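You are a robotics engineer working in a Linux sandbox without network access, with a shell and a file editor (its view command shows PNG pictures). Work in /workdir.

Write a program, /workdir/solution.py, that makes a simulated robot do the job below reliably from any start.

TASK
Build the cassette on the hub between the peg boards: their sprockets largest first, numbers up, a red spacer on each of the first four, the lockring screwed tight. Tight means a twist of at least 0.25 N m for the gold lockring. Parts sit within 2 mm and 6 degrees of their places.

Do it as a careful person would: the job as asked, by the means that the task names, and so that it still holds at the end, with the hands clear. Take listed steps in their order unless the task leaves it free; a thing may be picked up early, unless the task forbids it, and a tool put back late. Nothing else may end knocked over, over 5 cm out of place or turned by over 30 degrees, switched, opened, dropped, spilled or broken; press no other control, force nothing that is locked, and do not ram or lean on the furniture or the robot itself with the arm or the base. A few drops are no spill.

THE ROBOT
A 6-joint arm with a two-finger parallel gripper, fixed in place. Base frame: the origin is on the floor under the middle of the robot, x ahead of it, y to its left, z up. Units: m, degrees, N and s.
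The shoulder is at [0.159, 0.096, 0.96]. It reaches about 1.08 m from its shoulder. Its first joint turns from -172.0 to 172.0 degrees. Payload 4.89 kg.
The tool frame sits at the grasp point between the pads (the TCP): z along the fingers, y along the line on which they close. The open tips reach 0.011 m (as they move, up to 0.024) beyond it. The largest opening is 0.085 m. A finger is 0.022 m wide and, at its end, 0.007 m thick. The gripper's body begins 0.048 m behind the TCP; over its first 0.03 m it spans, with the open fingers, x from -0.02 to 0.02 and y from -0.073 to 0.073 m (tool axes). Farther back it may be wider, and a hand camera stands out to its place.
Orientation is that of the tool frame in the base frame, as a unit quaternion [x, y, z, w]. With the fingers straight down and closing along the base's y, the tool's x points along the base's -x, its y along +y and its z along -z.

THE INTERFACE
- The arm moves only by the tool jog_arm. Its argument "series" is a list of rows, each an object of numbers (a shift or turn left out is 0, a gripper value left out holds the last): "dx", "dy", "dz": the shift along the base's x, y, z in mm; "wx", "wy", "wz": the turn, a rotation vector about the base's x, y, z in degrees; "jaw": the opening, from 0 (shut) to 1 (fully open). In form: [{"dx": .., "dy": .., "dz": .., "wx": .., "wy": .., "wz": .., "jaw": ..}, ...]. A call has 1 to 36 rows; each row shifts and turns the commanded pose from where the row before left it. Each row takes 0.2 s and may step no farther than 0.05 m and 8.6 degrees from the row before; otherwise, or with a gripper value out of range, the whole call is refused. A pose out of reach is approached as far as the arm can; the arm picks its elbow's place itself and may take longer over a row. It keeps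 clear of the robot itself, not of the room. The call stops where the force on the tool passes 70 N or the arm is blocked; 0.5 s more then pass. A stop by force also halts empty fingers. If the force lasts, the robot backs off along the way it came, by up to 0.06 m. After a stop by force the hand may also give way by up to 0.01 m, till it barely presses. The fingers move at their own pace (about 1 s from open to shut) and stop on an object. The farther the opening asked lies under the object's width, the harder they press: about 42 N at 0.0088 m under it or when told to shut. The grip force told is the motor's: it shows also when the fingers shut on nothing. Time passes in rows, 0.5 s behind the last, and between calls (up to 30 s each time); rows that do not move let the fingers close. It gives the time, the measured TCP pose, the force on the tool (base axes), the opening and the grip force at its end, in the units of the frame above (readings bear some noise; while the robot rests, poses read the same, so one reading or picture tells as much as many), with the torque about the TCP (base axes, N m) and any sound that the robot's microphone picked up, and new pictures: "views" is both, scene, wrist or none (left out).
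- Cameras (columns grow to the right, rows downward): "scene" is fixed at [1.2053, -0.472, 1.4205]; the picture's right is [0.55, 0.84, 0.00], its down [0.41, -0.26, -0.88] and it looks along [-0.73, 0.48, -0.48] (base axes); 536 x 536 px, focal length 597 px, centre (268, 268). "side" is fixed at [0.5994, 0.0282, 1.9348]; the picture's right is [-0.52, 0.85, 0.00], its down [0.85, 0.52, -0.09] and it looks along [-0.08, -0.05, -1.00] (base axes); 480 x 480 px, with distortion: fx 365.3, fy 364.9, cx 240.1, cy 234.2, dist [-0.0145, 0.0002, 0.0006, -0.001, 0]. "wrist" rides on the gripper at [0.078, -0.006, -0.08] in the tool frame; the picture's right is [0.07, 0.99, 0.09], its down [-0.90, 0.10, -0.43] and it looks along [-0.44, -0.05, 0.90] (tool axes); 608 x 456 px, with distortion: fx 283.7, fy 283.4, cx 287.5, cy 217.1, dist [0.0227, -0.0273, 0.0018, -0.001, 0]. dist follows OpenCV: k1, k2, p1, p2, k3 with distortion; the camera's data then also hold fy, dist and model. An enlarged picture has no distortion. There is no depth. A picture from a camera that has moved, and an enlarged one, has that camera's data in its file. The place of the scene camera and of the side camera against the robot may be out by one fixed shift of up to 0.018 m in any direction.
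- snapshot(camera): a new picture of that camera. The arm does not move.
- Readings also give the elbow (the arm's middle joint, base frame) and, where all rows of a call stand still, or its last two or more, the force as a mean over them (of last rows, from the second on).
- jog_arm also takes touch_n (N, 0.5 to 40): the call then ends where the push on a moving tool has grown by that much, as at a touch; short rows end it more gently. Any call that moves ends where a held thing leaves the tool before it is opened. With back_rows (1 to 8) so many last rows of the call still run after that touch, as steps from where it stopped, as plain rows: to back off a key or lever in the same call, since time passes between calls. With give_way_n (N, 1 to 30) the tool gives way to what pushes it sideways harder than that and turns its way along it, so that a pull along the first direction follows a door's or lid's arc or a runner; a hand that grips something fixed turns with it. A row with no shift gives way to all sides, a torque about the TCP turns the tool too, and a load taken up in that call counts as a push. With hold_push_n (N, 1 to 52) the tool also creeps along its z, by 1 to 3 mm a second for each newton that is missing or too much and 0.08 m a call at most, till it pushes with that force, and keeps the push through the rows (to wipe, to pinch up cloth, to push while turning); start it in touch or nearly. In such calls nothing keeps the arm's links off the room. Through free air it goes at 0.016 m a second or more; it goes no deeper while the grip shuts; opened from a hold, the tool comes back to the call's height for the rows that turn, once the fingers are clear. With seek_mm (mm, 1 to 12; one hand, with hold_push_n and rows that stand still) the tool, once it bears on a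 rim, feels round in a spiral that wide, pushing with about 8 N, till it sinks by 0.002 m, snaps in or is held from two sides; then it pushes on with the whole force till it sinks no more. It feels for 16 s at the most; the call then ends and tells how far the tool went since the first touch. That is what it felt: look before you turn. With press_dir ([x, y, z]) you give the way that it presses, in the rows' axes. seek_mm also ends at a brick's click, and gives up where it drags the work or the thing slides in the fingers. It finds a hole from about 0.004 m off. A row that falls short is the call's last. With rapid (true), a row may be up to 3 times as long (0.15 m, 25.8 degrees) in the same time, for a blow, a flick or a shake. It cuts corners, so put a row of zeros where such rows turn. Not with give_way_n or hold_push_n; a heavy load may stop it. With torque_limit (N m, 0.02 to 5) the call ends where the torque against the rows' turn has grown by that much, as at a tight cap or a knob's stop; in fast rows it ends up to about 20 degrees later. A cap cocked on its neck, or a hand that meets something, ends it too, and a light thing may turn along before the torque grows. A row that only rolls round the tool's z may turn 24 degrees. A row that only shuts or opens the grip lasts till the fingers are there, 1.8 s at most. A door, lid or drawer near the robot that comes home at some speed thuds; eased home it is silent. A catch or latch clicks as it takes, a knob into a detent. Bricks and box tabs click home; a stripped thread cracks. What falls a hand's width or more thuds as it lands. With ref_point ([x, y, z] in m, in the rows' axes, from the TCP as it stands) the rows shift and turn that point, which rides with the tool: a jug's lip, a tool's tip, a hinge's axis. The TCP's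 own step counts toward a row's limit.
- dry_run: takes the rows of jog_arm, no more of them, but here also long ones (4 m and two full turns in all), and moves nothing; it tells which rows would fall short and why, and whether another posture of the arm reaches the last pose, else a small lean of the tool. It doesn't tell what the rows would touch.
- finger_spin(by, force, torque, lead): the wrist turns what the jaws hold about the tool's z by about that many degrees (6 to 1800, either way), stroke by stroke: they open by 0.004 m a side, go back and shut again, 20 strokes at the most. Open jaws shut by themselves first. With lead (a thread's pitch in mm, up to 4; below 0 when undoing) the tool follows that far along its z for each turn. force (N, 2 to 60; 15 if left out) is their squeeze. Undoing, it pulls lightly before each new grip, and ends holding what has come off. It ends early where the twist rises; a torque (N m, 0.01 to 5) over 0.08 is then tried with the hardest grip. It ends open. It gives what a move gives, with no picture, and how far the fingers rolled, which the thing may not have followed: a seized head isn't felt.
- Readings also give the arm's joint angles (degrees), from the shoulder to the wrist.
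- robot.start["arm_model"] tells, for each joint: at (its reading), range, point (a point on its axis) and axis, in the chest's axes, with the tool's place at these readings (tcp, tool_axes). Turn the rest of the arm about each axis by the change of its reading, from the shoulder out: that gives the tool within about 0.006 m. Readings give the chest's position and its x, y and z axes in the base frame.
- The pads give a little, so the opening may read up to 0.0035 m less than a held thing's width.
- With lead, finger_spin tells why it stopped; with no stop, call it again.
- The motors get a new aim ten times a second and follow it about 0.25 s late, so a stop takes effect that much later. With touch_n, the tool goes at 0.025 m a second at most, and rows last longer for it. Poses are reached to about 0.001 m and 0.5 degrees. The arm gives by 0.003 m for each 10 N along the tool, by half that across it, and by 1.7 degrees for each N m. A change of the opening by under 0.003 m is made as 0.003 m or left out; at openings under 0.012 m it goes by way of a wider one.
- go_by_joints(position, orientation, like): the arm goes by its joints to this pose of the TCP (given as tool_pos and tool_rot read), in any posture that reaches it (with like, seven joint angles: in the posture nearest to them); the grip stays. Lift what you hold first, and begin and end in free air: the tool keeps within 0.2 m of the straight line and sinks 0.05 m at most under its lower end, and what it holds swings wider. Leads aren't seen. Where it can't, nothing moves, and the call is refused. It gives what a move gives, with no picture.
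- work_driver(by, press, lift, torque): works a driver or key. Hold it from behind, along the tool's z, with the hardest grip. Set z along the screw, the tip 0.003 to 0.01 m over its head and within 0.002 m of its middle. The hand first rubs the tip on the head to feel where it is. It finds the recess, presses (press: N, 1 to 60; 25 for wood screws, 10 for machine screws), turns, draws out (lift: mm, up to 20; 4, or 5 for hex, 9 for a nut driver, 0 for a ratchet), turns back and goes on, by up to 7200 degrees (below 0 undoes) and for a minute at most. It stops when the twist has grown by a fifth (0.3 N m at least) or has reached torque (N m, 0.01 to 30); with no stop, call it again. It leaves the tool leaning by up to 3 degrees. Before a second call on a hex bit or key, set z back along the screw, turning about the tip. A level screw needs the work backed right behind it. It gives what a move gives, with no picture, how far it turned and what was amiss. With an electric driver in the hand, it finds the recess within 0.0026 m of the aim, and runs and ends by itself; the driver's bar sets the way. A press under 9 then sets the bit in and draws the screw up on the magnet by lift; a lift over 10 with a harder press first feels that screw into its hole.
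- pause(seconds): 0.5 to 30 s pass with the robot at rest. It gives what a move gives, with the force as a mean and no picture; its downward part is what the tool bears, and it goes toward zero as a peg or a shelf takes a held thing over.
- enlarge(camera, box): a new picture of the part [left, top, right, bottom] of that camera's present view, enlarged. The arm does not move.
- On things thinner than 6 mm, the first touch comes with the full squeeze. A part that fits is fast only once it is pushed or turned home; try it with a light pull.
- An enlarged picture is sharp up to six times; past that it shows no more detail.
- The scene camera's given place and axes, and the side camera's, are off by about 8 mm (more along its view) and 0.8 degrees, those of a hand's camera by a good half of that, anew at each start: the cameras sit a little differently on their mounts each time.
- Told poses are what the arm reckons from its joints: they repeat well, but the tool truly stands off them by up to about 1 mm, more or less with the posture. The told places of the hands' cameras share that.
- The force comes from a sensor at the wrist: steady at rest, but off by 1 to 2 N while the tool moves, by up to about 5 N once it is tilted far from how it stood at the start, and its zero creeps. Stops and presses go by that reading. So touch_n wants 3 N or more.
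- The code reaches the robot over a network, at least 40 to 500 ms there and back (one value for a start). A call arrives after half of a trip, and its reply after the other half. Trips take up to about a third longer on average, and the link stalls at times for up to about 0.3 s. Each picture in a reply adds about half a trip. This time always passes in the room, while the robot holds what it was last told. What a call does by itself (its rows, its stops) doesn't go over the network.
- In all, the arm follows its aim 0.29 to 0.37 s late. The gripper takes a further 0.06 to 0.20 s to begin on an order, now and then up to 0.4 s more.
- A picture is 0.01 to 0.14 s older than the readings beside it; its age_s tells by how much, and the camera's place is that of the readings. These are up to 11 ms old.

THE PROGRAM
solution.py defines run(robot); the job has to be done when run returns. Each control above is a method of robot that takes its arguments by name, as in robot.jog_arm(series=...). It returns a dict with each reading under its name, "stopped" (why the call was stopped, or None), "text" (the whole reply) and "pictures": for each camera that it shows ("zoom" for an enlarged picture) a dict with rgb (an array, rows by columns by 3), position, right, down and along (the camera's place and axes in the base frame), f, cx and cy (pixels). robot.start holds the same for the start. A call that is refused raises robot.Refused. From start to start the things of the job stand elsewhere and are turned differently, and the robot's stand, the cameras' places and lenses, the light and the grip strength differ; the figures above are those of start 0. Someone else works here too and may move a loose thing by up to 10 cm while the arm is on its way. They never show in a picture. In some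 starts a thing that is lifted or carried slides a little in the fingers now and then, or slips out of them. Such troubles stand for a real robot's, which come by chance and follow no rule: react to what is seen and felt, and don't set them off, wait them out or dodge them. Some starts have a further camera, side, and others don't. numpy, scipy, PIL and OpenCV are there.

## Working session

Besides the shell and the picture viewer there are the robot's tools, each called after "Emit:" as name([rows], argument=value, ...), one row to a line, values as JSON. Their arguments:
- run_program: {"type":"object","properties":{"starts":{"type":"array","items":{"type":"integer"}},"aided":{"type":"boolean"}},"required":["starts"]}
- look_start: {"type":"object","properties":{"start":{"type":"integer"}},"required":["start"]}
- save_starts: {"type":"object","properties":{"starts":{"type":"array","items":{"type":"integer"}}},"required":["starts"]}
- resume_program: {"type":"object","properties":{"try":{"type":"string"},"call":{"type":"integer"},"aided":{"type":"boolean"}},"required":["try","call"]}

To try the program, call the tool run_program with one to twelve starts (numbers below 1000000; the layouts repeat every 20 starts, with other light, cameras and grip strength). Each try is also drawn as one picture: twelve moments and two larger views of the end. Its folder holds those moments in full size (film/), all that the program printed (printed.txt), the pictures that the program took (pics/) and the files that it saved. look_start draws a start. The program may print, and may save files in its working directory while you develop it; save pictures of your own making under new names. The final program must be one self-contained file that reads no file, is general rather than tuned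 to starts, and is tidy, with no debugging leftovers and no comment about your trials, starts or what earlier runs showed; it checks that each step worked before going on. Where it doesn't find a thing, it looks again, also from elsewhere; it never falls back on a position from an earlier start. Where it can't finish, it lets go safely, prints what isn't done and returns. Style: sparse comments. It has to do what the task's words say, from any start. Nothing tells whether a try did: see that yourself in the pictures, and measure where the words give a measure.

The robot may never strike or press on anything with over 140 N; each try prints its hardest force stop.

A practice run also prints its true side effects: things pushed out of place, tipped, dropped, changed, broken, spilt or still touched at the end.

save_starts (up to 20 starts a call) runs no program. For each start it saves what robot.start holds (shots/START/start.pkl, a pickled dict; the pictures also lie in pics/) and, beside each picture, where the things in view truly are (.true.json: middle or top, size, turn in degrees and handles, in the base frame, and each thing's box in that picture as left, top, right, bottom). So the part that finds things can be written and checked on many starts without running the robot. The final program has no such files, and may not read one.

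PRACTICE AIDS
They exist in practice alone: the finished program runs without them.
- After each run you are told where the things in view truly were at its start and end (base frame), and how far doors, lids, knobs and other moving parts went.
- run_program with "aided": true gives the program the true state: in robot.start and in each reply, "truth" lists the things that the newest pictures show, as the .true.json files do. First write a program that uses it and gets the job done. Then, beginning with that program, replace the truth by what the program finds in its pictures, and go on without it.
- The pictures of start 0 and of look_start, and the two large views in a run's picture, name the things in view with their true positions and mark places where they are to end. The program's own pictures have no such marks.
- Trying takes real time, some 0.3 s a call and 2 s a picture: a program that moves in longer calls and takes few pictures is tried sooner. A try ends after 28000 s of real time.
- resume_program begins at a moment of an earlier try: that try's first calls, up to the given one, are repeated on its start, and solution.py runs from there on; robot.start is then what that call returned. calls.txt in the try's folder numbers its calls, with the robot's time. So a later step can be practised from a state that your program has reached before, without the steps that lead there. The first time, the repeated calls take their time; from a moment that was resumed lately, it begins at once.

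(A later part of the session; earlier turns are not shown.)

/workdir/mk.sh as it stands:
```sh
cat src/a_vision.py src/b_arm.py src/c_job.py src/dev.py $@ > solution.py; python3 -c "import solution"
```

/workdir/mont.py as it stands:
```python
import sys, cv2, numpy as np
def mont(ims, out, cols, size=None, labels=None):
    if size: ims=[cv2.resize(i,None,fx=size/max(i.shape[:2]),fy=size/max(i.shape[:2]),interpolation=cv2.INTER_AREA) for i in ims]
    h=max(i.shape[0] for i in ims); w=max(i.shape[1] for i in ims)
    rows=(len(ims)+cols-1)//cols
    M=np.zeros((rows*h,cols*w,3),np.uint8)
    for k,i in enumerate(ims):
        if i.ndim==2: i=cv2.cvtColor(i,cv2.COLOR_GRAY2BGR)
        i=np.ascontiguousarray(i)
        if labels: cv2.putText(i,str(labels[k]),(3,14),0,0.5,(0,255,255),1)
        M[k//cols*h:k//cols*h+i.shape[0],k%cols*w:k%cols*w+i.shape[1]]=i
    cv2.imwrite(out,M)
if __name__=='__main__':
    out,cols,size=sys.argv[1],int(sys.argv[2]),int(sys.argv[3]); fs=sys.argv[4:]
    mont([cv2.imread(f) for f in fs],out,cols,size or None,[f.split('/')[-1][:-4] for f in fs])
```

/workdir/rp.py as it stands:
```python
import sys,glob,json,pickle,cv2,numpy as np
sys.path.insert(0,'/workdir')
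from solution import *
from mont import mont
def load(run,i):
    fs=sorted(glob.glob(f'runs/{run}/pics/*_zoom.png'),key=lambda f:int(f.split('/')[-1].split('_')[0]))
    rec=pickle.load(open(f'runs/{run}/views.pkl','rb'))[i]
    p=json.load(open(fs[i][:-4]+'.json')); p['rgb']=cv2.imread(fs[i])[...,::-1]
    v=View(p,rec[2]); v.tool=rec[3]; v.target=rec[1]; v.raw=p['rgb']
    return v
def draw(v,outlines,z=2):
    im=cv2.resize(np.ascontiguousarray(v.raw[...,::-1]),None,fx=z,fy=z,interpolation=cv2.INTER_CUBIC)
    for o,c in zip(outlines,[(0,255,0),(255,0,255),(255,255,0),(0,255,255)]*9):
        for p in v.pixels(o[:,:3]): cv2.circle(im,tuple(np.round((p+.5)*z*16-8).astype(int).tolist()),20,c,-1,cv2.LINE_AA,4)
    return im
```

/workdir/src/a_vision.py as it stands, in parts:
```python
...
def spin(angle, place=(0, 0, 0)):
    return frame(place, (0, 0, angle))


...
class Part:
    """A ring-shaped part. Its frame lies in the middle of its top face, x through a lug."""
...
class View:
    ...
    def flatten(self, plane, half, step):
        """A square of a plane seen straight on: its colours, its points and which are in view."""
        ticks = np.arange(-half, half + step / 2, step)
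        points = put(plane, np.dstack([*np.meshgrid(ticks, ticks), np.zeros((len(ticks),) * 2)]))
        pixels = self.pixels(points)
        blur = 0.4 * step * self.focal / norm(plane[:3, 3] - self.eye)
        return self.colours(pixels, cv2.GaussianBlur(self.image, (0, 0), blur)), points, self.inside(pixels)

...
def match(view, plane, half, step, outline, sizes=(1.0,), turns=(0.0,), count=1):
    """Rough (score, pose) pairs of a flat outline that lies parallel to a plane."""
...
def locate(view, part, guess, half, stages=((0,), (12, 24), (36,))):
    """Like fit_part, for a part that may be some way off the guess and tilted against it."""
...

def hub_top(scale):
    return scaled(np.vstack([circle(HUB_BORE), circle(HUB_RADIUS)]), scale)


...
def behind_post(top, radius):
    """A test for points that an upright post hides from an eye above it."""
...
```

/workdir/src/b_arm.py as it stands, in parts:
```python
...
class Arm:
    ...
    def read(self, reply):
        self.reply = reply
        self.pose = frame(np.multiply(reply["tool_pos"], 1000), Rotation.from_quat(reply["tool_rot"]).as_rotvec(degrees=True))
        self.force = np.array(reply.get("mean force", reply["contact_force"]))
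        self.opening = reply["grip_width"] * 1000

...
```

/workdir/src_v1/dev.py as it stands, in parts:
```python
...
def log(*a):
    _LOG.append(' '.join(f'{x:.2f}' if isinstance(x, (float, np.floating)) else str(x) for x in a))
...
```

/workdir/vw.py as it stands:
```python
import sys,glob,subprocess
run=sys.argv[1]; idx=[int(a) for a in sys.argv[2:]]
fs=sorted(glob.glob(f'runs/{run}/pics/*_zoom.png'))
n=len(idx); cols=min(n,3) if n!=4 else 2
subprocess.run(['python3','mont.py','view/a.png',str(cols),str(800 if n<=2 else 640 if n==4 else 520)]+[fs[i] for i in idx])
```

```bash
cd /workdir && awk '/#view 29 /,/#view 45 /' runs/008_start1/log.txt | cut -c1-200; python3 vw.py 008_start1 31 34 35 42 43 44
```

```text
   #view 29 t=124.5
21T sprocket seen 0.80 [685.53 -37.97 928.85] off [-0.43 -0.12  0.42] tilt 0.14 yaw 76.55 True
  lugs 0.72
 grasp 0.19 depth 6.03 heading 1.55 tilt 0.14 ground 11.76
   #view 30 t=128.8
21T sprocket seen 0.81 [685.36 -37.94 929.02] off [-0.17  0.04  0.18] tilt 0.01 yaw 76.53 True
  lugs 0.70
 at [ 0.02 -2.26  0.55] [0.1 0.3 0.5] room 1.80
 shut 82.80 expect 83.30 [-0.12  0.28  0.92] 30.90
   NOTE 144.80 stopped in row 22: the held thing left the tool; the commanded pose is now the measured one
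TROUBLE stopped in row 22: the held thing left the tool; the commanded pose is now the measured one [ 0.41 -0.1  23.34] 61.20
   #view 31 t=148.4
21T sprocket seen 0.18 [ 626.91 -298.3   954.63] off [-2.78 16.39 -3.68] tilt 38.15 yaw 36.99 True
   #view 32 t=174.2
21T sprocket seen 0.16 [ 619.38 -308.08  945.22] off [-10.32   6.61 -13.09] tilt 12.64 yaw 60.32 True
   #view 33 t=201.6
21T sprocket seen 0.16 [ 636.9  -294.37  968.29] off [ 7.21 20.33  9.98] tilt 38.08 yaw 38.23 True
   #view 34 t=230.0
sightings []
   #view 35 t=234.1
sightings []
   #view 36 t=267.2
sightings [('21T', 0.33, 618, -645, 923), ('21T', 0.33, 758, -563, 915), ('21T', 0.33, 754, -696, 897)]
   #view 37 t=267.2
21T sprocket seen 0.27 [ 624.02 -658.95  894.72] off [  5.66 -14.32 -27.93] tilt 10.57 yaw 38.00 True
   #view 38 t=267.2
21T sprocket seen 0.35 [ 752.88 -561.34  923.15] off [-5.44  2.09  8.55] tilt 2.50 yaw 12.78 True
   #view 39 t=267.2
21T sprocket seen 0.34 [ 736.   -680.05  918.95] off [-17.97  15.83  21.77] tilt 1.44 yaw 8.68 True
   #view 40 t=336.0
sightings [('21T', 0.35, 820, -174, 878), ('21T', 0.3, 605, -199, 878)]
   #view 41 t=336.0
21T sprocket seen 0.29 [ 845.46 -177.59  845.2 ] off [ 25.3   -3.99 -32.5 ] tilt 9.79 yaw 40.93 True
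   #view 42 t=336.0
21T sprocket seen 0.80 [ 605.13 -193.4   897.3 ] off [-0.19  5.37 19.59] tilt 14.36 yaw 121.90 True
  lugs 0.73
   #view 43 t=378.2
21T sprocket seen 0.77 [ 605.32 -193.13  897.47] off [0.19 0.26 0.18] tilt 14.24 yaw 121.93 True
  lugs 0.67
 grasp 6.11 depth 6.03 heading -13.07 tilt 14.24 ground 6.81
   #view 44 t=388.0
21T sprocket seen 0.82 [ 605.02 -193.24  898.16] off [-0.3  -0.1   0.69] tilt 14.22 yaw 121.96 True
  lugs 0.74
 at [ 0.15 -3.16  0.15] [-0.4  0.9  0.6] room 1.80
 shut 83.20 expect 83.30 [-0.57  1.02  0.85] 31.60
   #view 45 t=404.4
```

View /workdir/view/a.png

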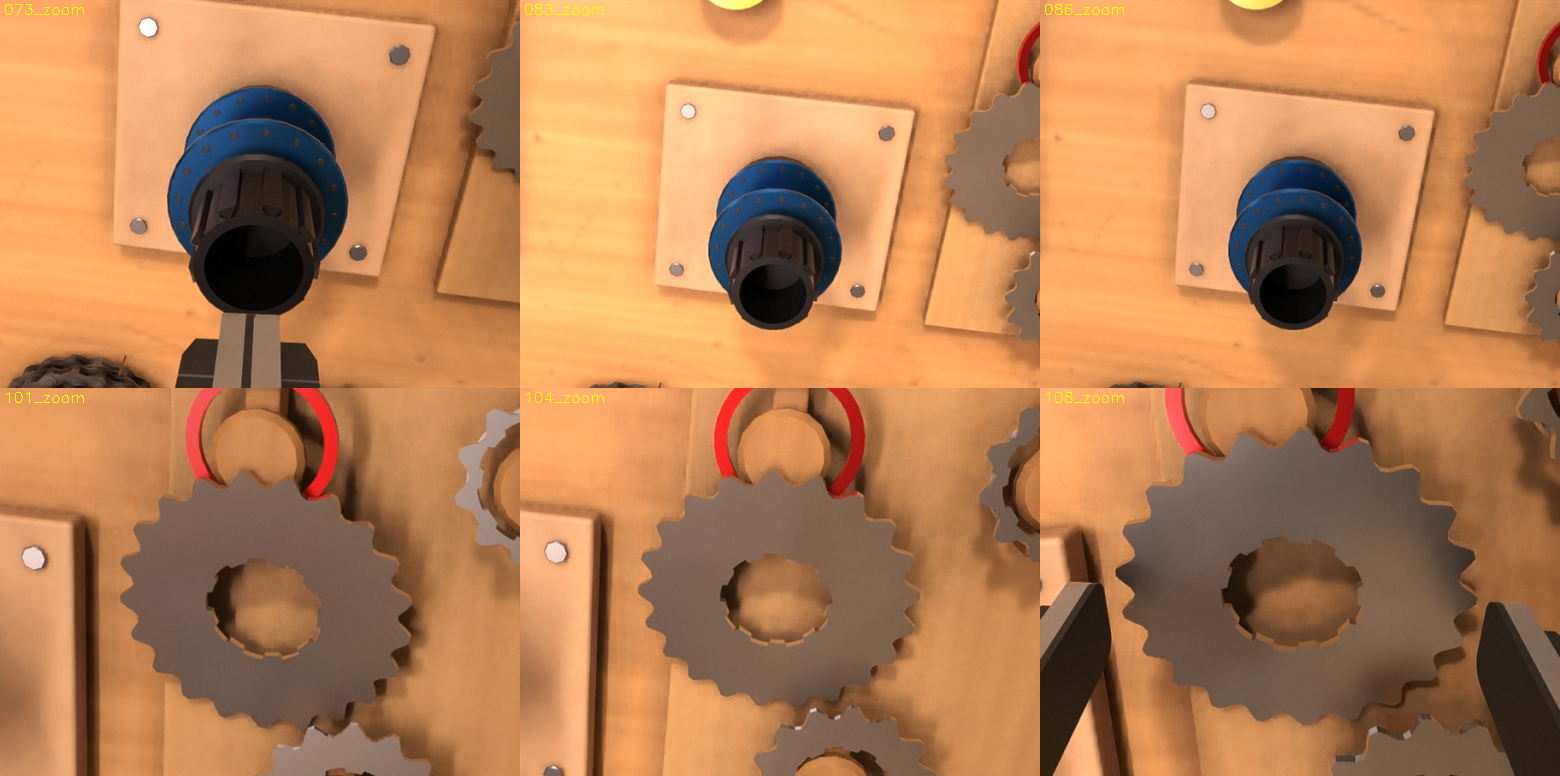

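```bash
cd /workdir && python3 - <<'E'
s=open('src/a_vision.py').read()
s=s.replace('''def hub_top(scale):''','''def ink_share(view, part, pose):
    """The share of a sprocket's face that thin dark strokes cover; its back is blank."""
    step = 0.15
    image, points, seen = view.flatten(pose, part.radius, step)
    shade = np.log(image.mean(2) + 8)
    strokes = cv2.morphologyEx(shade, cv2.MORPH_BLACKHAT, np.ones((13, 13), np.uint8))
    radii = norm(points - pose[:3, 3], axis=2)
    face = (radii > norm(part.bore[:, :2], axis=1).max() + 0.45) & (radii < norm(part.rim[:, :2], axis=1).min() - 0.45)
    return np.mean(strokes[face & seen] > 0.13)


def hub_top(scale):''')
open('src/a_vision.py','w').write(s)
E
sh mk.sh; cat > t5.py <<'E'
from rp import *
import re
def seen_cases(run):
    L=open(f'runs/{run}/log.txt').read().split('\n')
    h=[l for l in L if l.startswith('hub')][0]
    top=np.array(re.findall(r'\[([^\]]*)\]',h)[1].split(),float); s=float(h.split()[-1])
    for a,b in zip(L,L[1:]):
        m=re.match(r'\s+#view (\d+)',a)
        if m and ' seen ' in b and 'TROUBLE' not in b:
            name=b.split(' seen')[0]; sup=float(b.split('seen')[1].split()[0])
            pos=np.array(re.findall(r'\[([^\]]*)\]',b)[0].split(),float); yaw=float(b.split('yaw')[1].split()[0])
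            part=Part('sprocket',s,int(name[:2])) if 'T ' in name else Part(name,s)
            yield int(m.group(1)),part,sup,spin(yaw,pos),top,s
if __name__=='__main__':
  for run in sys.argv[1:]:
    R={}
    for i,part,sup,g,top,s in seen_cases(run):
        if not part.teeth or sup<0.48: continue
        v=load(run,i); v.blinds=[behind_post(top,16.3*s)]
        su,p=locate(v,part,g,3)
        R.setdefault(part.teeth,[]).append(f'{norm(v.eye-p[:3,3]):.0f}:{100*ink_share(v,part,p):.1f}')
    print(run); [print('  ',k,*R[k]) for k in sorted(R)]
E
OMP_NUM_THREADS=1 python3 t5.py 008_start1 008_start3 008_start7; grep -h lugs runs/008*/log.txt | awk '{print $2}' | sort | head -8 | tr '\n' ' '; grep -h " seen 0.[3-5]" -A1 runs/008*/log.txt | cut -c1-130
```

```text
008_start1
   11 334:1.4 230:1.1 137:0.8 157:0.9
   13 351:3.1 233:3.4 135:2.8 162:3.2
   15 374:4.2 234:4.1 138:7.2 167:3.3
   17 357:2.5 232:2.3 133:2.3 171:0.4
   19 366:2.0 207:2.0 131:1.8 176:0.5
   21 366:1.4 207:1.4 127:1.5 359:0.0 237:0.0 128:0.0 181:0.6
008_start3
   11 346:1.0 231:1.1 143:0.8 164:0.3
   13 368:3.3 234:3.6 142:3.3 168:3.7
   15 377:4.2 234:4.4 140:3.9 172:5.9
   17 374:2.4 234:2.4 139:2.1 177:5.0
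   19 364:2.1 210:2.1 138:1.9 181:5.1
   21 379:1.4 210:1.4 135:1.5 186:3.6
008_start7
   11 370:2.0 226:2.1 132:1.2 153:1.3
   13 338:3.2 229:3.5 131:3.6 158:3.2
   15 360:4.6 229:4.4 130:3.9 163:5.2
   17 387:2.5 230:2.6 128:2.2 167:4.7
   19 338:1.9 204:2.0 126:2.1 172:3.3
   21 394:1.4 204:1.5 124:1.5 177:3.1
0.48 0.49 0.49 0.50 0.52 0.53 0.53 0.54 13T sprocket seen 0.36 [ 743.98 -680.6   914.14] off [  9.12  -5.62 -16.16] tilt 41.98 yaw -9.05 True
   #view 20 t=41.3
15T sprocket seen 0.34 [ 740.41 -678.98  909.6 ] off [  9.64  -6.51 -20.69] tilt 36.13 yaw 116.62 True
   #view 21 t=41.3
11T sprocket seen 0.34 [ 726.99 -673.16  941.23] off [ 0.15 -6.39  3.65] tilt 2.67 yaw -57.36 True
   #view 22 t=41.3
13T sprocket seen 0.36 [ 719.87 -544.8   947.49] off [-23.23  15.62  17.2 ] tilt 35.73 yaw 154.20 True
   #view 23 t=110.7
--
21T sprocket seen 0.35 [ 752.88 -561.34  923.15] off [-5.44  2.09  8.55] tilt 2.50 yaw 12.78 True
   #view 39 t=267.2
21T sprocket seen 0.34 [ 736.   -680.05  918.95] off [-17.97  15.83  21.77] tilt 1.44 yaw 8.68 True
   #view 40 t=336.0
--
21T sprocket seen 0.41 [ 669.42 -240.35  911.13] off [ 10.98   9.75 -11.68] tilt 0.11 yaw 179.30 True
   #view 19 t=82.2
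--
19T sprocket seen 0.45 [869.18  69.23 902.83] off [ 6.82 -0.49 -6.48] tilt 0.35 yaw 73.30 True
   #view 23 t=57.7
--
17T sprocket seen 0.56 [555.12 -46.32 960.98] off [ 0.44 -0.14  0.25] tilt 0.22 yaw -36.52 True
  lugs 0.70
```

```bash
cd /workdir && python3 - <<'E'
import pickle,numpy as np
for i in (0,5):
    s=pickle.load(open(f'shots/{i}/start.pkl','rb'))
    print(s['arm_model'])
E
python3 mont.py view/a.png 2 760 $(ls runs/008_start1/film/* | sed -n '3p;8p')
```

```text
{'at': [-45.99, -5.84, 0.0, 79.06, 73.22, 89.99, -46.03], 'range': [[-170.0, 170.0], [-95.0, 112.0], [0.0, 0.0], [2.0, 164.0], [-66.0, 273.0], [-170.0, 170.0], [-175.0, 175.0]], 'point': [[0.06, 0.0, 0.0], [0.1593, 0.0959, 0.0], [0.1593, 0.0959, 0.0], [0.035, 0.036, 0.4228], [0.2957, -0.2339, 0.536], [0.3871, -0.1457, 0.536], [0.4566, -0.2176, 0.436]], 'axis': [[0.0, 0.0, 1.0], [0.7192, 0.6948, 0.0], [0.0, 0.0, 0.0], [0.7192, 0.6948, 0.0], [-0.7192, -0.6948, 0.0], [-0.6948, 0.7192, -0.0001], [0.0001, 0.0, -1.0]], 'slides': [False, False, False, False, False, False, False], 'tcp': [0.4566, -0.2176, 0.294], 'tool_axes': [[-1.0, -0.0008, -0.0001], [-0.0008, 1.0, 0.0], [0.0001, 0.0, -1.0]]}
{'at': [13.04, -21.53, 0.0, 90.71, 69.19, 89.99, 13.03], 'range': [[-170.0, 170.0], [-95.0, 112.0], [0.0, 0.0], [2.0, 164.0], [-66.0, 273.0], [-170.0, 170.0], [-175.0, 175.0]], 'point': [[0.06, 0.0, 0.0], [0.0289, 0.1344, 0.0], [0.0289, 0.1344, 0.0], [-0.0935, -0.0284, 0.3953], [0.2634, 0.0543, 0.5347], [0.2347, 0.178, 0.5347], [0.3322, 0.2006, 0.4347]], 'axis': [[0.0, 0.0, 1.0], [-0.2257, 0.9742, 0.0], [0.0, 0.0, 0.0], [-0.2257, 0.9742, 0.0], [0.2257, -0.9742, 0.0], [-0.9742, -0.2257, -0.0003], [0.0002, 0.0003, -1.0]], 'slides': [False, False, False, False, False, False, False], 'tcp': [0.3322, 0.2007, 0.2927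], 'tool_axes': [[-1.0, -0.0002, -0.0002], [-0.0002, 1.0, 0.0003], [0.0002, 0.0003, -1.0]]}
```

View /workdir/view/a.png

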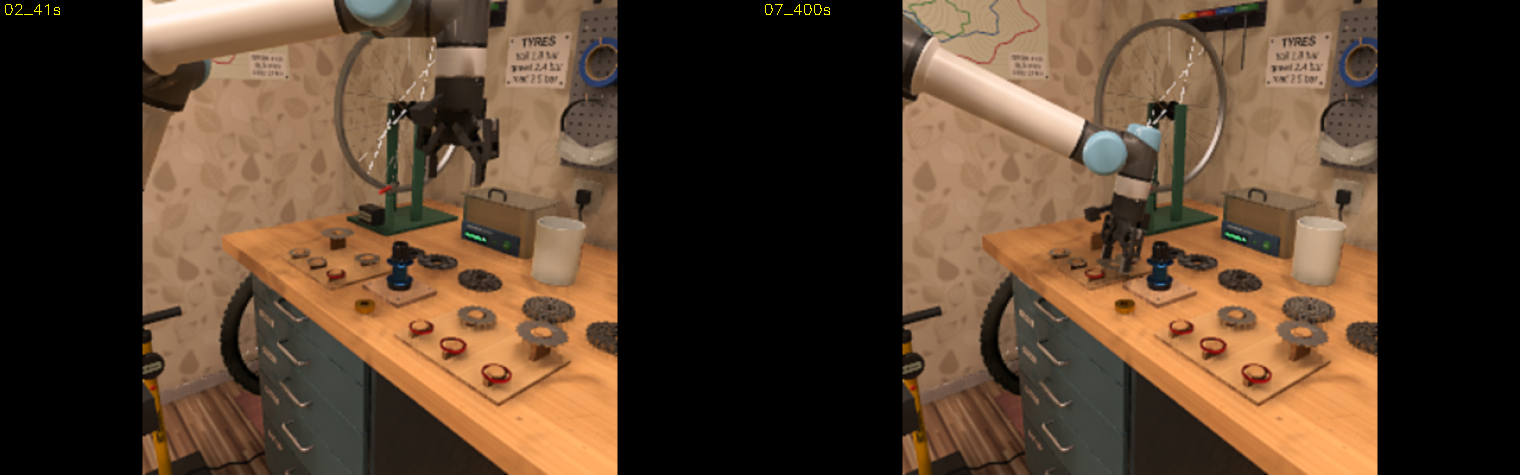

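```bash
cd /workdir && ls && cat mk.sh && cat src/a_vision.py
```

```text
base.py
cal.pkl
lg.py
mk.sh
mont.py
pics
rp.py
runs
shots
solution.py
src
src_v1
start0
t1.py
t2.py
t3.py
t4.pkl
t4.py
t5.py
tr.py
v0.py
view
vw.py
cat src/a_vision.py src/b_arm.py src/c_job.py src/dev.py $@ > solution.py; python3 -c "import solution"
"""Builds a six-speed cassette on its hub. Lengths are in mm, angles in degrees."""
import cv2
import numpy as np
from numpy.linalg import inv, norm
from scipy.optimize import least_squares
from scipy.spatial.transform import Rotation

TEETH = (21, 19, 17, 15, 13, 11)
SPACERS = 4
SPLINE_PITCH = 40.0
THREAD_PITCH = 1.0
TIGHTENING_TORQUE = 0.45

# Nominal sizes; their common scale is measured on the hub.
HUB_HEIGHT, HUB_RADIUS, HUB_BORE, HUB_SEAT = 106.0, 15.3, 12.5, 28.3
FLANGE_RADIUS, FLANGE_DEPTH = 28.1, 38.2
SPLINE_RADIUS, SPLINE_HALF_WIDTH = 16.7, 2.4
PLATE, GAP, BOARD = 2.0, 3.2, 12.0

# Shares of a part's outline that have to lie on edges in a picture.
SEEN, CLEARLY_SEEN = 0.48, 0.65


# ---------------------------------------------------------------- geometry

def frame(place=(0, 0, 0), turn=(0, 0, 0)):
    pose = np.eye(4)
    pose[:3, :3] = Rotation.from_rotvec(turn, degrees=True).as_matrix()
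    pose[:3, 3] = place
    return pose


def spin(angle, place=(0, 0, 0)):
    return frame(place, (0, 0, angle))


def raised(pose, height):
    return frame((0, 0, height)) @ pose


def put(pose, points):
    return np.asarray(points) @ pose[:3, :3].T + pose[:3, 3]


def turn_between(start, end):
    return Rotation.from_matrix(end[:3, :3] @ start[:3, :3].T).as_rotvec(degrees=True)


def yaw_of(pose):
    return np.degrees(np.arctan2(pose[1, 0] - pose[0, 1], pose[0, 0] + pose[1, 1]))


def tilt_of(pose):
    return np.degrees(np.arccos(np.clip(pose[2, 2], -1, 1)))


def wrap(angle, period):
    return (angle + period / 2) % period - period / 2


def polar(radius, angle, z=0.0):
    angle = np.radians(angle)
    return np.stack(np.broadcast_arrays(radius * np.cos(angle), radius * np.sin(angle), z), -1)


def circle(radius, z=0.0, count=90):
    """An outline: rows of a point and its tangent."""
    angles = np.arange(count) * 360 / count + 0.7
    return np.hstack([polar(radius, angles, z), polar(1, angles + 90)])


def toothed(count, half_profile):
    """An outline that repeats a mirrored profile of (share of the pitch, radius)."""
    profile = sorted(set(half_profile) | {(-share, radius) for share, radius in half_profile})
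    corners = np.array([polar(radius, (k + share) * 360 / count)
                        for k in range(count) for share, radius in profile])
    rows = []
    for corner, side in zip(corners, np.roll(corners, -1, 0) - corners):
        pieces = max(2, round(norm(side) / 1.4))
        rows += [np.r_[corner + side * (k + 0.8) / (pieces + 0.6), side / norm(side)] for k in range(pieces)]
    return np.array(rows)


def scaled(outline, scale):
    return outline * [scale, scale, scale, 1, 1, 1]


def moved(pose, outline):
    return np.hstack([put(pose, outline[:, :3]), outline[:, 3:] @ pose[:3, :3].T])


class Part:
    """A ring-shaped part. Its frame lies in the middle of its top face, x through a lug."""

    def __init__(self, kind, scale, teeth=0):
        self.kind, self.teeth = kind, teeth
        self.name = f"{teeth}T sprocket" if teeth else kind
        if kind == "sprocket":
            radius = 1.965 * teeth + 1.92
            rim = toothed(teeth, [(0, radius - 4.25), (0.16, radius - 3.58), (0.415, radius)])
            bore = toothed(9, [(0, 15.78), (0.22, 15.82), (0.252, 17.22), (0.42, 17.22)])
            height, band = PLATE + GAP * (teeth == TEETH[-1]), PLATE
            face = (17.2 + radius - 4.25) / 2
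        elif kind == "spacer":
            radius, height, band, face = 20.87, GAP, GAP, 19.0
            rim, bore = circle(radius), circle(17.2)
        else:
            radius, height, band, face = 19.4, 17.4, 10.55, 14.0
            rim, bore = circle(radius), circle(8.62, count=60)
        self.rim, self.bore = scaled(rim, scale), scaled(bore, scale)
        self.face = circle(face * scale)[:, :3]
        self.radius, self.height, self.band = radius * scale, height * scale, band * scale
        self.walls = [(self.rim, self.band, 1), (self.bore, self.band if teeth else self.height, -1)]
        self.pose = None


# ------------------------------------------------------------------ vision

def camera_pose(picture):
    pose = frame(np.asarray(picture["position"]) * 1000)
    axes = np.column_stack([picture["right"], picture["down"], picture["along"]])
    pose[:3, :3] = Rotation.from_matrix(axes).as_matrix()
    return pose


class View:
    """An undistorted picture; `fix` corrects the told pose of its camera."""

    def __init__(self, picture, fix):
        self.blinds = []
        self.image = cv2.GaussianBlur(np.asarray(picture["rgb"], np.float32), (0, 0), 0.8)
        self.size = np.array(self.image.shape[1::-1])
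        self.focal = picture["f"]
        self.centre = np.array([picture["cx"], picture["cy"]]) - 0.5
        self.told = camera_pose(picture)
        self.pose = self.told @ fix

    @property
    def eye(self):
        return self.pose[:3, 3]

    def pixels(self, points):
        local = put(inv(self.pose), points)
        return self.centre + self.focal * local[..., :2] / np.maximum(local[..., 2:], 1.0)

    def inside(self, pixels, margin=0):
        return ((pixels >= margin) & (pixels <= self.size - 1 - margin)).all(-1)

    def colours(self, pixels, image=None):
        image = self.image if image is None else image
        pixels = np.clip(pixels, -1, 5000).astype(np.float32)
        return cv2.remap(image, pixels, None, cv2.INTER_LINEAR, borderMode=cv2.BORDER_REPLICATE)

    def flatten(self, plane, half, step):
        """A square of a plane seen straight on: its colours, its points and which are in view."""
        ticks = np.arange(-half, half + step / 2, step)
        points = put(plane, np.dstack([*np.meshgrid(ticks, ticks), np.zeros((len(ticks),) * 2)]))
        pixels = self.pixels(points)
        blur = 0.4 * step * self.focal / norm(plane[:3, 3] - self.eye)
        return self.colours(pixels, cv2.GaussianBlur(self.image, (0, 0), blur)), points, self.inside(pixels)

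    def edges(self, outline, reach):
        """The best edge across each point of an outline: pixels, normals and weights."""
        pixels = self.pixels(outline[:, :3])
        along = self.pixels(outline[:, :3] + 0.1 * outline[:, 3:]) - pixels
        along /= norm(along, axis=1, keepdims=True) + 1e-9
        normals = along[:, ::-1] * [1, -1]
        steps = np.arange(-reach - 2, reach + 3)
        line = pixels[:, None] + steps[:, None] * normals[:, None]
        profile = sum(self.colours(line + k * along[:, None]) for k in (-1.5, 0, 1.5)) / 3
        slope = norm(profile[:, 2:] - profile[:, :-2], axis=2) / 2
        before, here, after = slope[:, :-2], slope[:, 1:-1], slope[:, 2:]
        contrast = (here / (norm(profile[:, 2:-2], axis=2) + 40)) ** 2
        strength = np.where((here >= before) & (here > after), contrast / (contrast + 0.025 ** 2), 0)
        peak = 0.5 * (before - after) / np.minimum(before - 2 * here + after, -1e-6)
        shift = steps[2:-2] + np.clip(peak, -0.5, 0.5)
        best = np.arange(len(outline)), (strength * np.exp(-0.5 * (shift / reach) ** 2)).argmax(1)
        return pixels + shift[best][:, None] * normals, normals, strength[best] * self.inside(pixels, reach + 3)

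    def shown(self, walls, pose):
        """Those upper and lower edges of a part's walls that are in sight, and the share of the upper."""
        eye = put(inv(pose), self.eye)
        tops, feet = np.vstack([top for top, _, _ in walls]), []
        for top, depth, side in walls:
            rays = eye - top[:, :3]
            facing = side * (top[:, 4] * rays[:, 0] - top[:, 3] * rays[:, 1]) / norm(rays, axis=1)
            passing = norm(top[:, :2] + rays[:, :2] * depth / (eye[2] + depth), axis=1) - norm(top[:, :2], axis=1)
            apart = facing * depth * self.focal / norm(eye) > 3
            feet.append(top[apart & (side * passing > 0)] - [0, 0, depth, 0, 0, 0])
        outline = np.vstack([tops] + feet)
        points = put(pose, outline[:, :3])
        seen = self.inside(self.pixels(points), 5)
        for hides in self.blinds:
            seen &= ~hides(points, self.eye)
        share = seen[:len(tops)].mean()
        return outline[seen] if share > 0.1 else outline, share

    def misses(self, points, edges):
        pixels, normals, _ = edges
        return ((self.pixels(points) - pixels) * normals).sum(1)

    def support(self, outline, slack=1.2):
        """The share of an outline that lies on edges."""
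        edges = self.edges(outline, 2)
        return np.mean(edges[2] * np.exp(-(self.misses(outline[:, :3], edges) / slack) ** 2))


def hues(colours):
    """How blue and how red colours are, whatever their brightness."""
    red, green, blue = np.moveaxis(np.log(colours + 8), -1, 0)
    return blue - red, red + blue - 2 * green


def edge_field(image):
    """Edge directions as doubled angles, so that either contrast counts alike."""
    logs = np.log(image + 12)
    slope = (cv2.Sobel(logs, -1, 1, 0) + 1j * cv2.Sobel(logs, -1, 0, 1)) / 8
    return (slope ** 2).sum(2) / ((abs(slope) ** 2).sum(2) + 0.07 ** 2)


def match(view, plane, half, step, outline, sizes=(1.0,), turns=(0.0,), count=1):
    """Rough (score, pose) pairs of a flat outline that lies parallel to a plane."""
    extent = norm(outline[:, :2], axis=1).max() * max(sizes)
    image, points, seen = view.flatten(plane, half + extent, step)
    field = edge_field(image) * seen
    border = int(extent / step) + 2
    best = np.full(seen.shape, -1.0)
    choice = np.zeros(seen.shape + (2,))
    for size in sizes:
        for turn in turns:
            shape = moved(spin(turn), scaled(outline, size))
            kernel = np.zeros((2 * border + 1,) * 2, np.complex64)
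            cells = np.round(shape[:, 1::-1] / step).astype(int) + border
            np.add.at(kernel, tuple(cells.T), -(shape[:, 3] + 1j * shape[:, 4]) ** 2 / len(shape))
            score = sum(cv2.filter2D(np.ascontiguousarray(half_of(field)), -1, half_of(kernel),
                                     borderType=cv2.BORDER_CONSTANT) for half_of in (np.real, np.imag))
            choice[score > best] = size, turn
            best = np.maximum(best, score)
    found = []
    for _ in range(count):
        cell = np.unravel_index(best.argmax(), best.shape)
        size, turn = choice[cell]
        pose = plane @ spin(turn)
        pose[:3, 3] = view.eye + (points[cell] - view.eye) / size
        found.append((best[cell], pose))
        best[norm(points - points[cell], axis=2) < extent / 2] = -1
    return found


def match_part(view, part, plane, half, step, sizes, count=1):
    if part.teeth:
        return match(view, plane, half, step, part.rim, sizes, np.arange(8) * 45 / part.teeth, count)
    return match(view, plane, half, step, np.vstack([part.rim, part.bore]), sizes, count=count)


def refine(view, walls, pose, reaches, stiffness=0.03):
    """Pulls walls onto the edges within reach; `stiffness` resists tilting them."""
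    damping = np.diag([0.003, 0.003, 0.003, stiffness, stiffness, 10.0])
    for reach in reaches:
        reach = max(2, round(reach * view.focal / norm(pose[:3, 3] - view.eye)))
        outline = view.shown(walls, pose)[0]
        points = outline[:, :3]
        edges = _, normals, weights = view.edges(moved(pose, outline), reach)
        total = np.zeros(6)
        for _ in range(4):
            seen = inv(view.pose) @ pose
            local = put(seen, points)
            slopes = np.c_[normals, -(normals * local[:, :2]).sum(1) / local[:, 2]] * view.focal / local[:, 2:]
            slopes = slopes @ seen[:3, :3]
            slopes = np.hstack([slopes, np.radians(np.cross(points, slopes))])
            misses = view.misses(put(pose, points), edges)
            weighted = slopes.T * weights ** 2 / (1 + (4 * misses / reach) ** 2)
            step = -np.linalg.solve(weighted @ slopes + damping, weighted @ misses + damping @ total)
            step /= max(1, norm(step) / 4)
            pose, total = pose @ frame(step[:3], step[3:]), total + step
    return pose


def borne_out(view, walls, pose, slack=1.2):
    outline, share = view.shown(walls, pose)
    return view.support(moved(pose, outline), slack) * min(1, share / 0.45)


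def fit_part(view, part, pose):
    """How well the picture bears out a part near a rough pose, and its exact pose."""
    walls = part.walls[:1] if part.teeth else part.walls

    def pulled(start, *reaches):
        end = refine(view, walls, start, reaches, 0.5)
        return borne_out(view, walls, end), end

    best = best_of([pulled(pose, 0.7, 0.5, 0.4), pulled(pose, 1.8, 1.2, 0.8, 0.5, 0.4)])
    # The upper edge of a wall is easily taken for its lower one.
    eye, wall = put(inv(pose), view.eye), min(part.band, GAP)
    across = np.degrees(np.arctan2(eye[1], eye[0])) + 90
    nudges = [frame((0, 0, (near + far) * wall / 2), polar(np.degrees((far - near) * wall / 2 / part.radius), across))
              for near, far in ((1, 0), (1, 1), (0, 1), (-1, 0), (-1, -1))]
    pose = best_of([best] + [pulled(best[1] @ nudge, 0.8, 0.5, 0.4) for nudge in nudges])[1]
    if part.teeth:
        options = [pose @ spin(k * 360 / part.teeth) for k in range(part.teeth // np.gcd(part.teeth, 9))]
        scores = [borne_out(view, part.walls[1:], option, 2.0) for option in options]
        pose = options[np.argmax(scores) if max(scores) > scores[0] + 0.02 else 0]
    pose = refine(view, part.walls, pose, (0.4, 0.25, 0.2))
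    return borne_out(view, part.walls, pose), pose


def best_of(options):
    return max(options, key=lambda option: option[0])


def tilts(*angles):
    """Tilts by these angles in all directions."""
    return [frame(turn=polar(angle, way)) for angle in angles
            for way in np.linspace(0, 360, max(1, round(angle / 2)), endpoint=False)]


def locate(view, part, guess, half, stages=((0,), (12, 24), (36,))):
    """Like fit_part, for a part that may be some way off the guess and tilted against it."""
    best = fit_part(view, part, guess)
    for angles in stages:
        if best[0] > CLEARLY_SEEN:
            break
        sizes = np.arange(0.91, 1.2, 0.03 if any(angles) else 0.015)
        rough = [match_part(view, part, guess @ lean, half, 0.6, sizes)[0] for lean in tilts(*angles)]
        rough.sort(key=lambda option: -option[0])
        best = best_of([best] + [fit_part(view, part, pose) for _, pose in rough[:4]])
        best = best_of([best, fit_part(view, part, best[1])])
    return best


def colour_fits(view, part, pose):
    """Whether the face has the part's colour, judged against the wood around it."""
    face = np.median(view.colours(view.pixels(put(pose, part.face))[None])[0], axis=0)
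    sample = view.image[::8, ::8].reshape(-1, 3)
    wood = np.median(sample[sample[:, 0] - sample[:, 2] >= np.median(sample[:, 0] - sample[:, 2])], axis=0)
    blue, red = np.subtract(hues(face), hues(wood))
    if part.kind == "spacer":
        return red > 0.3
    if part.kind == "lockring":
        return red < -0.12
    return blue > 0.15 and face[2] > 0.3 * wood[2]


def has_lugs(view, part, pose):
    """Whether a sprocket's bore shows the flanks of its lugs, which a plain cog lacks."""
    radial = abs((part.bore[:, :2] * part.bore[:, 3:5]).sum(1)) > 0.7 * norm(part.bore[:, :2], axis=1)
    log('  lugs', borne_out(view, [(part.bore[radial], 0, -1)], pose))
    return borne_out(view, [(part.bore[radial], 0, -1)], pose) > 0.3


def ink_share(view, part, pose):
    """The share of a sprocket's face that thin dark strokes cover; its back is blank."""
    step = 0.15
    image, points, seen = view.flatten(pose, part.radius, step)
    shade = np.log(image.mean(2) + 8)
    strokes = cv2.morphologyEx(shade, cv2.MORPH_BLACKHAT, np.ones((13, 13), np.uint8))
    radii = norm(points - pose[:3, 3], axis=2)
    face = (radii > norm(part.bore[:, :2], axis=1).max() + 0.45) & (radii < norm(part.rim[:, :2], axis=1).min() - 0.45)
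    return np.mean(strokes[face & seen] > 0.13)


def hub_top(scale):
    return scaled(np.vstack([circle(HUB_BORE), circle(HUB_RADIUS)]), scale)


def blue_spots(view, plane, half):
    """Middles of the hub-sized blue patches on a plane."""
    step = 2.0
    image, points, seen = view.flatten(plane, half, step)
    blue = hues(image)[0]
    mask = ((blue > max(np.median(blue[seen]) + 0.9, 0.0)) & seen).astype(np.uint8)
    count, labels, stats, _ = cv2.connectedComponentsWithStats(cv2.morphologyEx(mask, cv2.MORPH_CLOSE, np.ones((5, 5))))
    return [points[labels == k].mean(0) for k in range(1, count)
            if stats[k, 4] * step ** 2 > 500 and 35 < stats[k, 2:4].max() * step < 150]


def hub_pixel(view, guess):
    score, pose = match(view, frame(guess), 25, 0.4, hub_top(1), np.arange(0.82, 1.21, 0.02))[0]
    return view.pixels(pose[:3, 3])


def triangulate_hub(views, guess):
    pixels = [hub_pixel(view, guess) for view in views]
    return least_squares(lambda x: np.ravel([view.pixels(x) for view in views]) - np.ravel(pixels), guess).x


def calibrate(views, guess):
    """Finds the hub's top, the parts' scale and the camera's true seat from views of the hub."""
    rough = [hub_pixel(view, guess) for view in views]
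    outline = np.vstack([hub_top(1), circle(FLANGE_RADIUS, -FLANGE_DEPTH, 24)])

    def apply(x):
        for view in views:
            view.pose = view.told @ frame(x[:3], x[3:6])
        return [x[:3] / 4, x[3:6] / 0.5]

    def centre_errors(x):
        return np.concatenate(apply(x) + [view.pixels(x[6:9]) - pixel for view, pixel in zip(views, rough)])

    def shape(x, lines=outline):
        return moved(frame(x[6:9]), scaled(lines, x[9] / 100))

    x = least_squares(centre_errors, np.r_[np.zeros(6), guess], loss="soft_l1").x
    apply(x)
    options = [np.r_[x, percent] for percent in np.arange(90, 110, 0.5)]
    x = max(options, key=lambda option: sum(view.support(shape(option), 2.5) for view in views))
    for reach in (6, 4, 3, 2):
        found = [view.edges(shape(x), reach) for view in views]

        def edge_errors(y):
            points = shape(y)[:, :3]
            return np.concatenate(apply(y) + [view.misses(points, e) * e[2] for view, e in zip(views, found)])

        x = least_squares(edge_errors, x, loss="cauchy", max_nfev=20).x
        apply(x)
    support = np.median([view.support(shape(x, hub_top(1))) for view in views])
    return support, frame(x[:3], x[3:6]), x[6:9], x[9] / 100


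def spline_angle(views, top, scale):
    """The direction of one spline, from the upright edges on the freehub's side."""
    angles = np.arange(0, 360, 0.25)
    depths = np.arange(-25, -5, 0.25)[:, None] * scale
    total = np.zeros(len(angles))
    for view in views:
        towards = view.eye - top
        if norm(towards[:2]) < 0.4 * towards[2]:
            continue
        facing = wrap(angles - np.degrees(np.arctan2(towards[1], towards[0])), 360)
        for radius, is_foot in ((np.hypot(SPLINE_RADIUS, SPLINE_HALF_WIDTH), False), (HUB_RADIUS, True)):
            shade = np.log(view.colours(view.pixels(top + polar(radius * scale, angles, depths))).mean((0, 2)) + 5)
            slope = np.sqrt(abs(np.roll(shade, 2) - np.roll(shade, -2)))
            offset = round(np.degrees(np.arcsin(SPLINE_HALF_WIDTH / radius)) * 4)
            for side in (-1, 1):
                shown = np.clip((65 - abs(facing)) / 20, 0, 1)
                if is_foot:
                    shown = shown * np.clip(-side * facing / 20, 0, 1)
                total += shown * (np.roll(slope, -side * offset) - slope[abs(facing) < 60].mean())
    return angles[total.reshape(9, -1).sum(0).argmax()]


def behind_box(pose, spans):
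    """A test for points that a box hides from an eye."""
    def hides(points, eye):
        start, end = put(inv(pose), points), put(inv(pose), eye)
        cuts = (np.transpose(spans)[:, None] - start) / (end - start + 1e-9)
        return np.maximum(cuts.min(0).max(1), 0) < np.minimum(cuts.max(0).min(1), 1)
    return hides


def behind_post(top, radius):
    """A test for points that an upright post hides from an eye above it."""
    def hides(points, eye):
        start = (points - top)[:, :2]
        rays = (eye - points)[:, :2] * np.maximum(top[2] - points[:, 2:], 0) / (eye[2] - points[:, 2:])
        share = np.clip(-(start * rays).sum(1) / ((rays ** 2).sum(1) + 1e-9), 0, 1)
        return norm(start + share[:, None] * rays, axis=1) < np.minimum(radius, norm(start, axis=1) - 0.3)
    return hides
```

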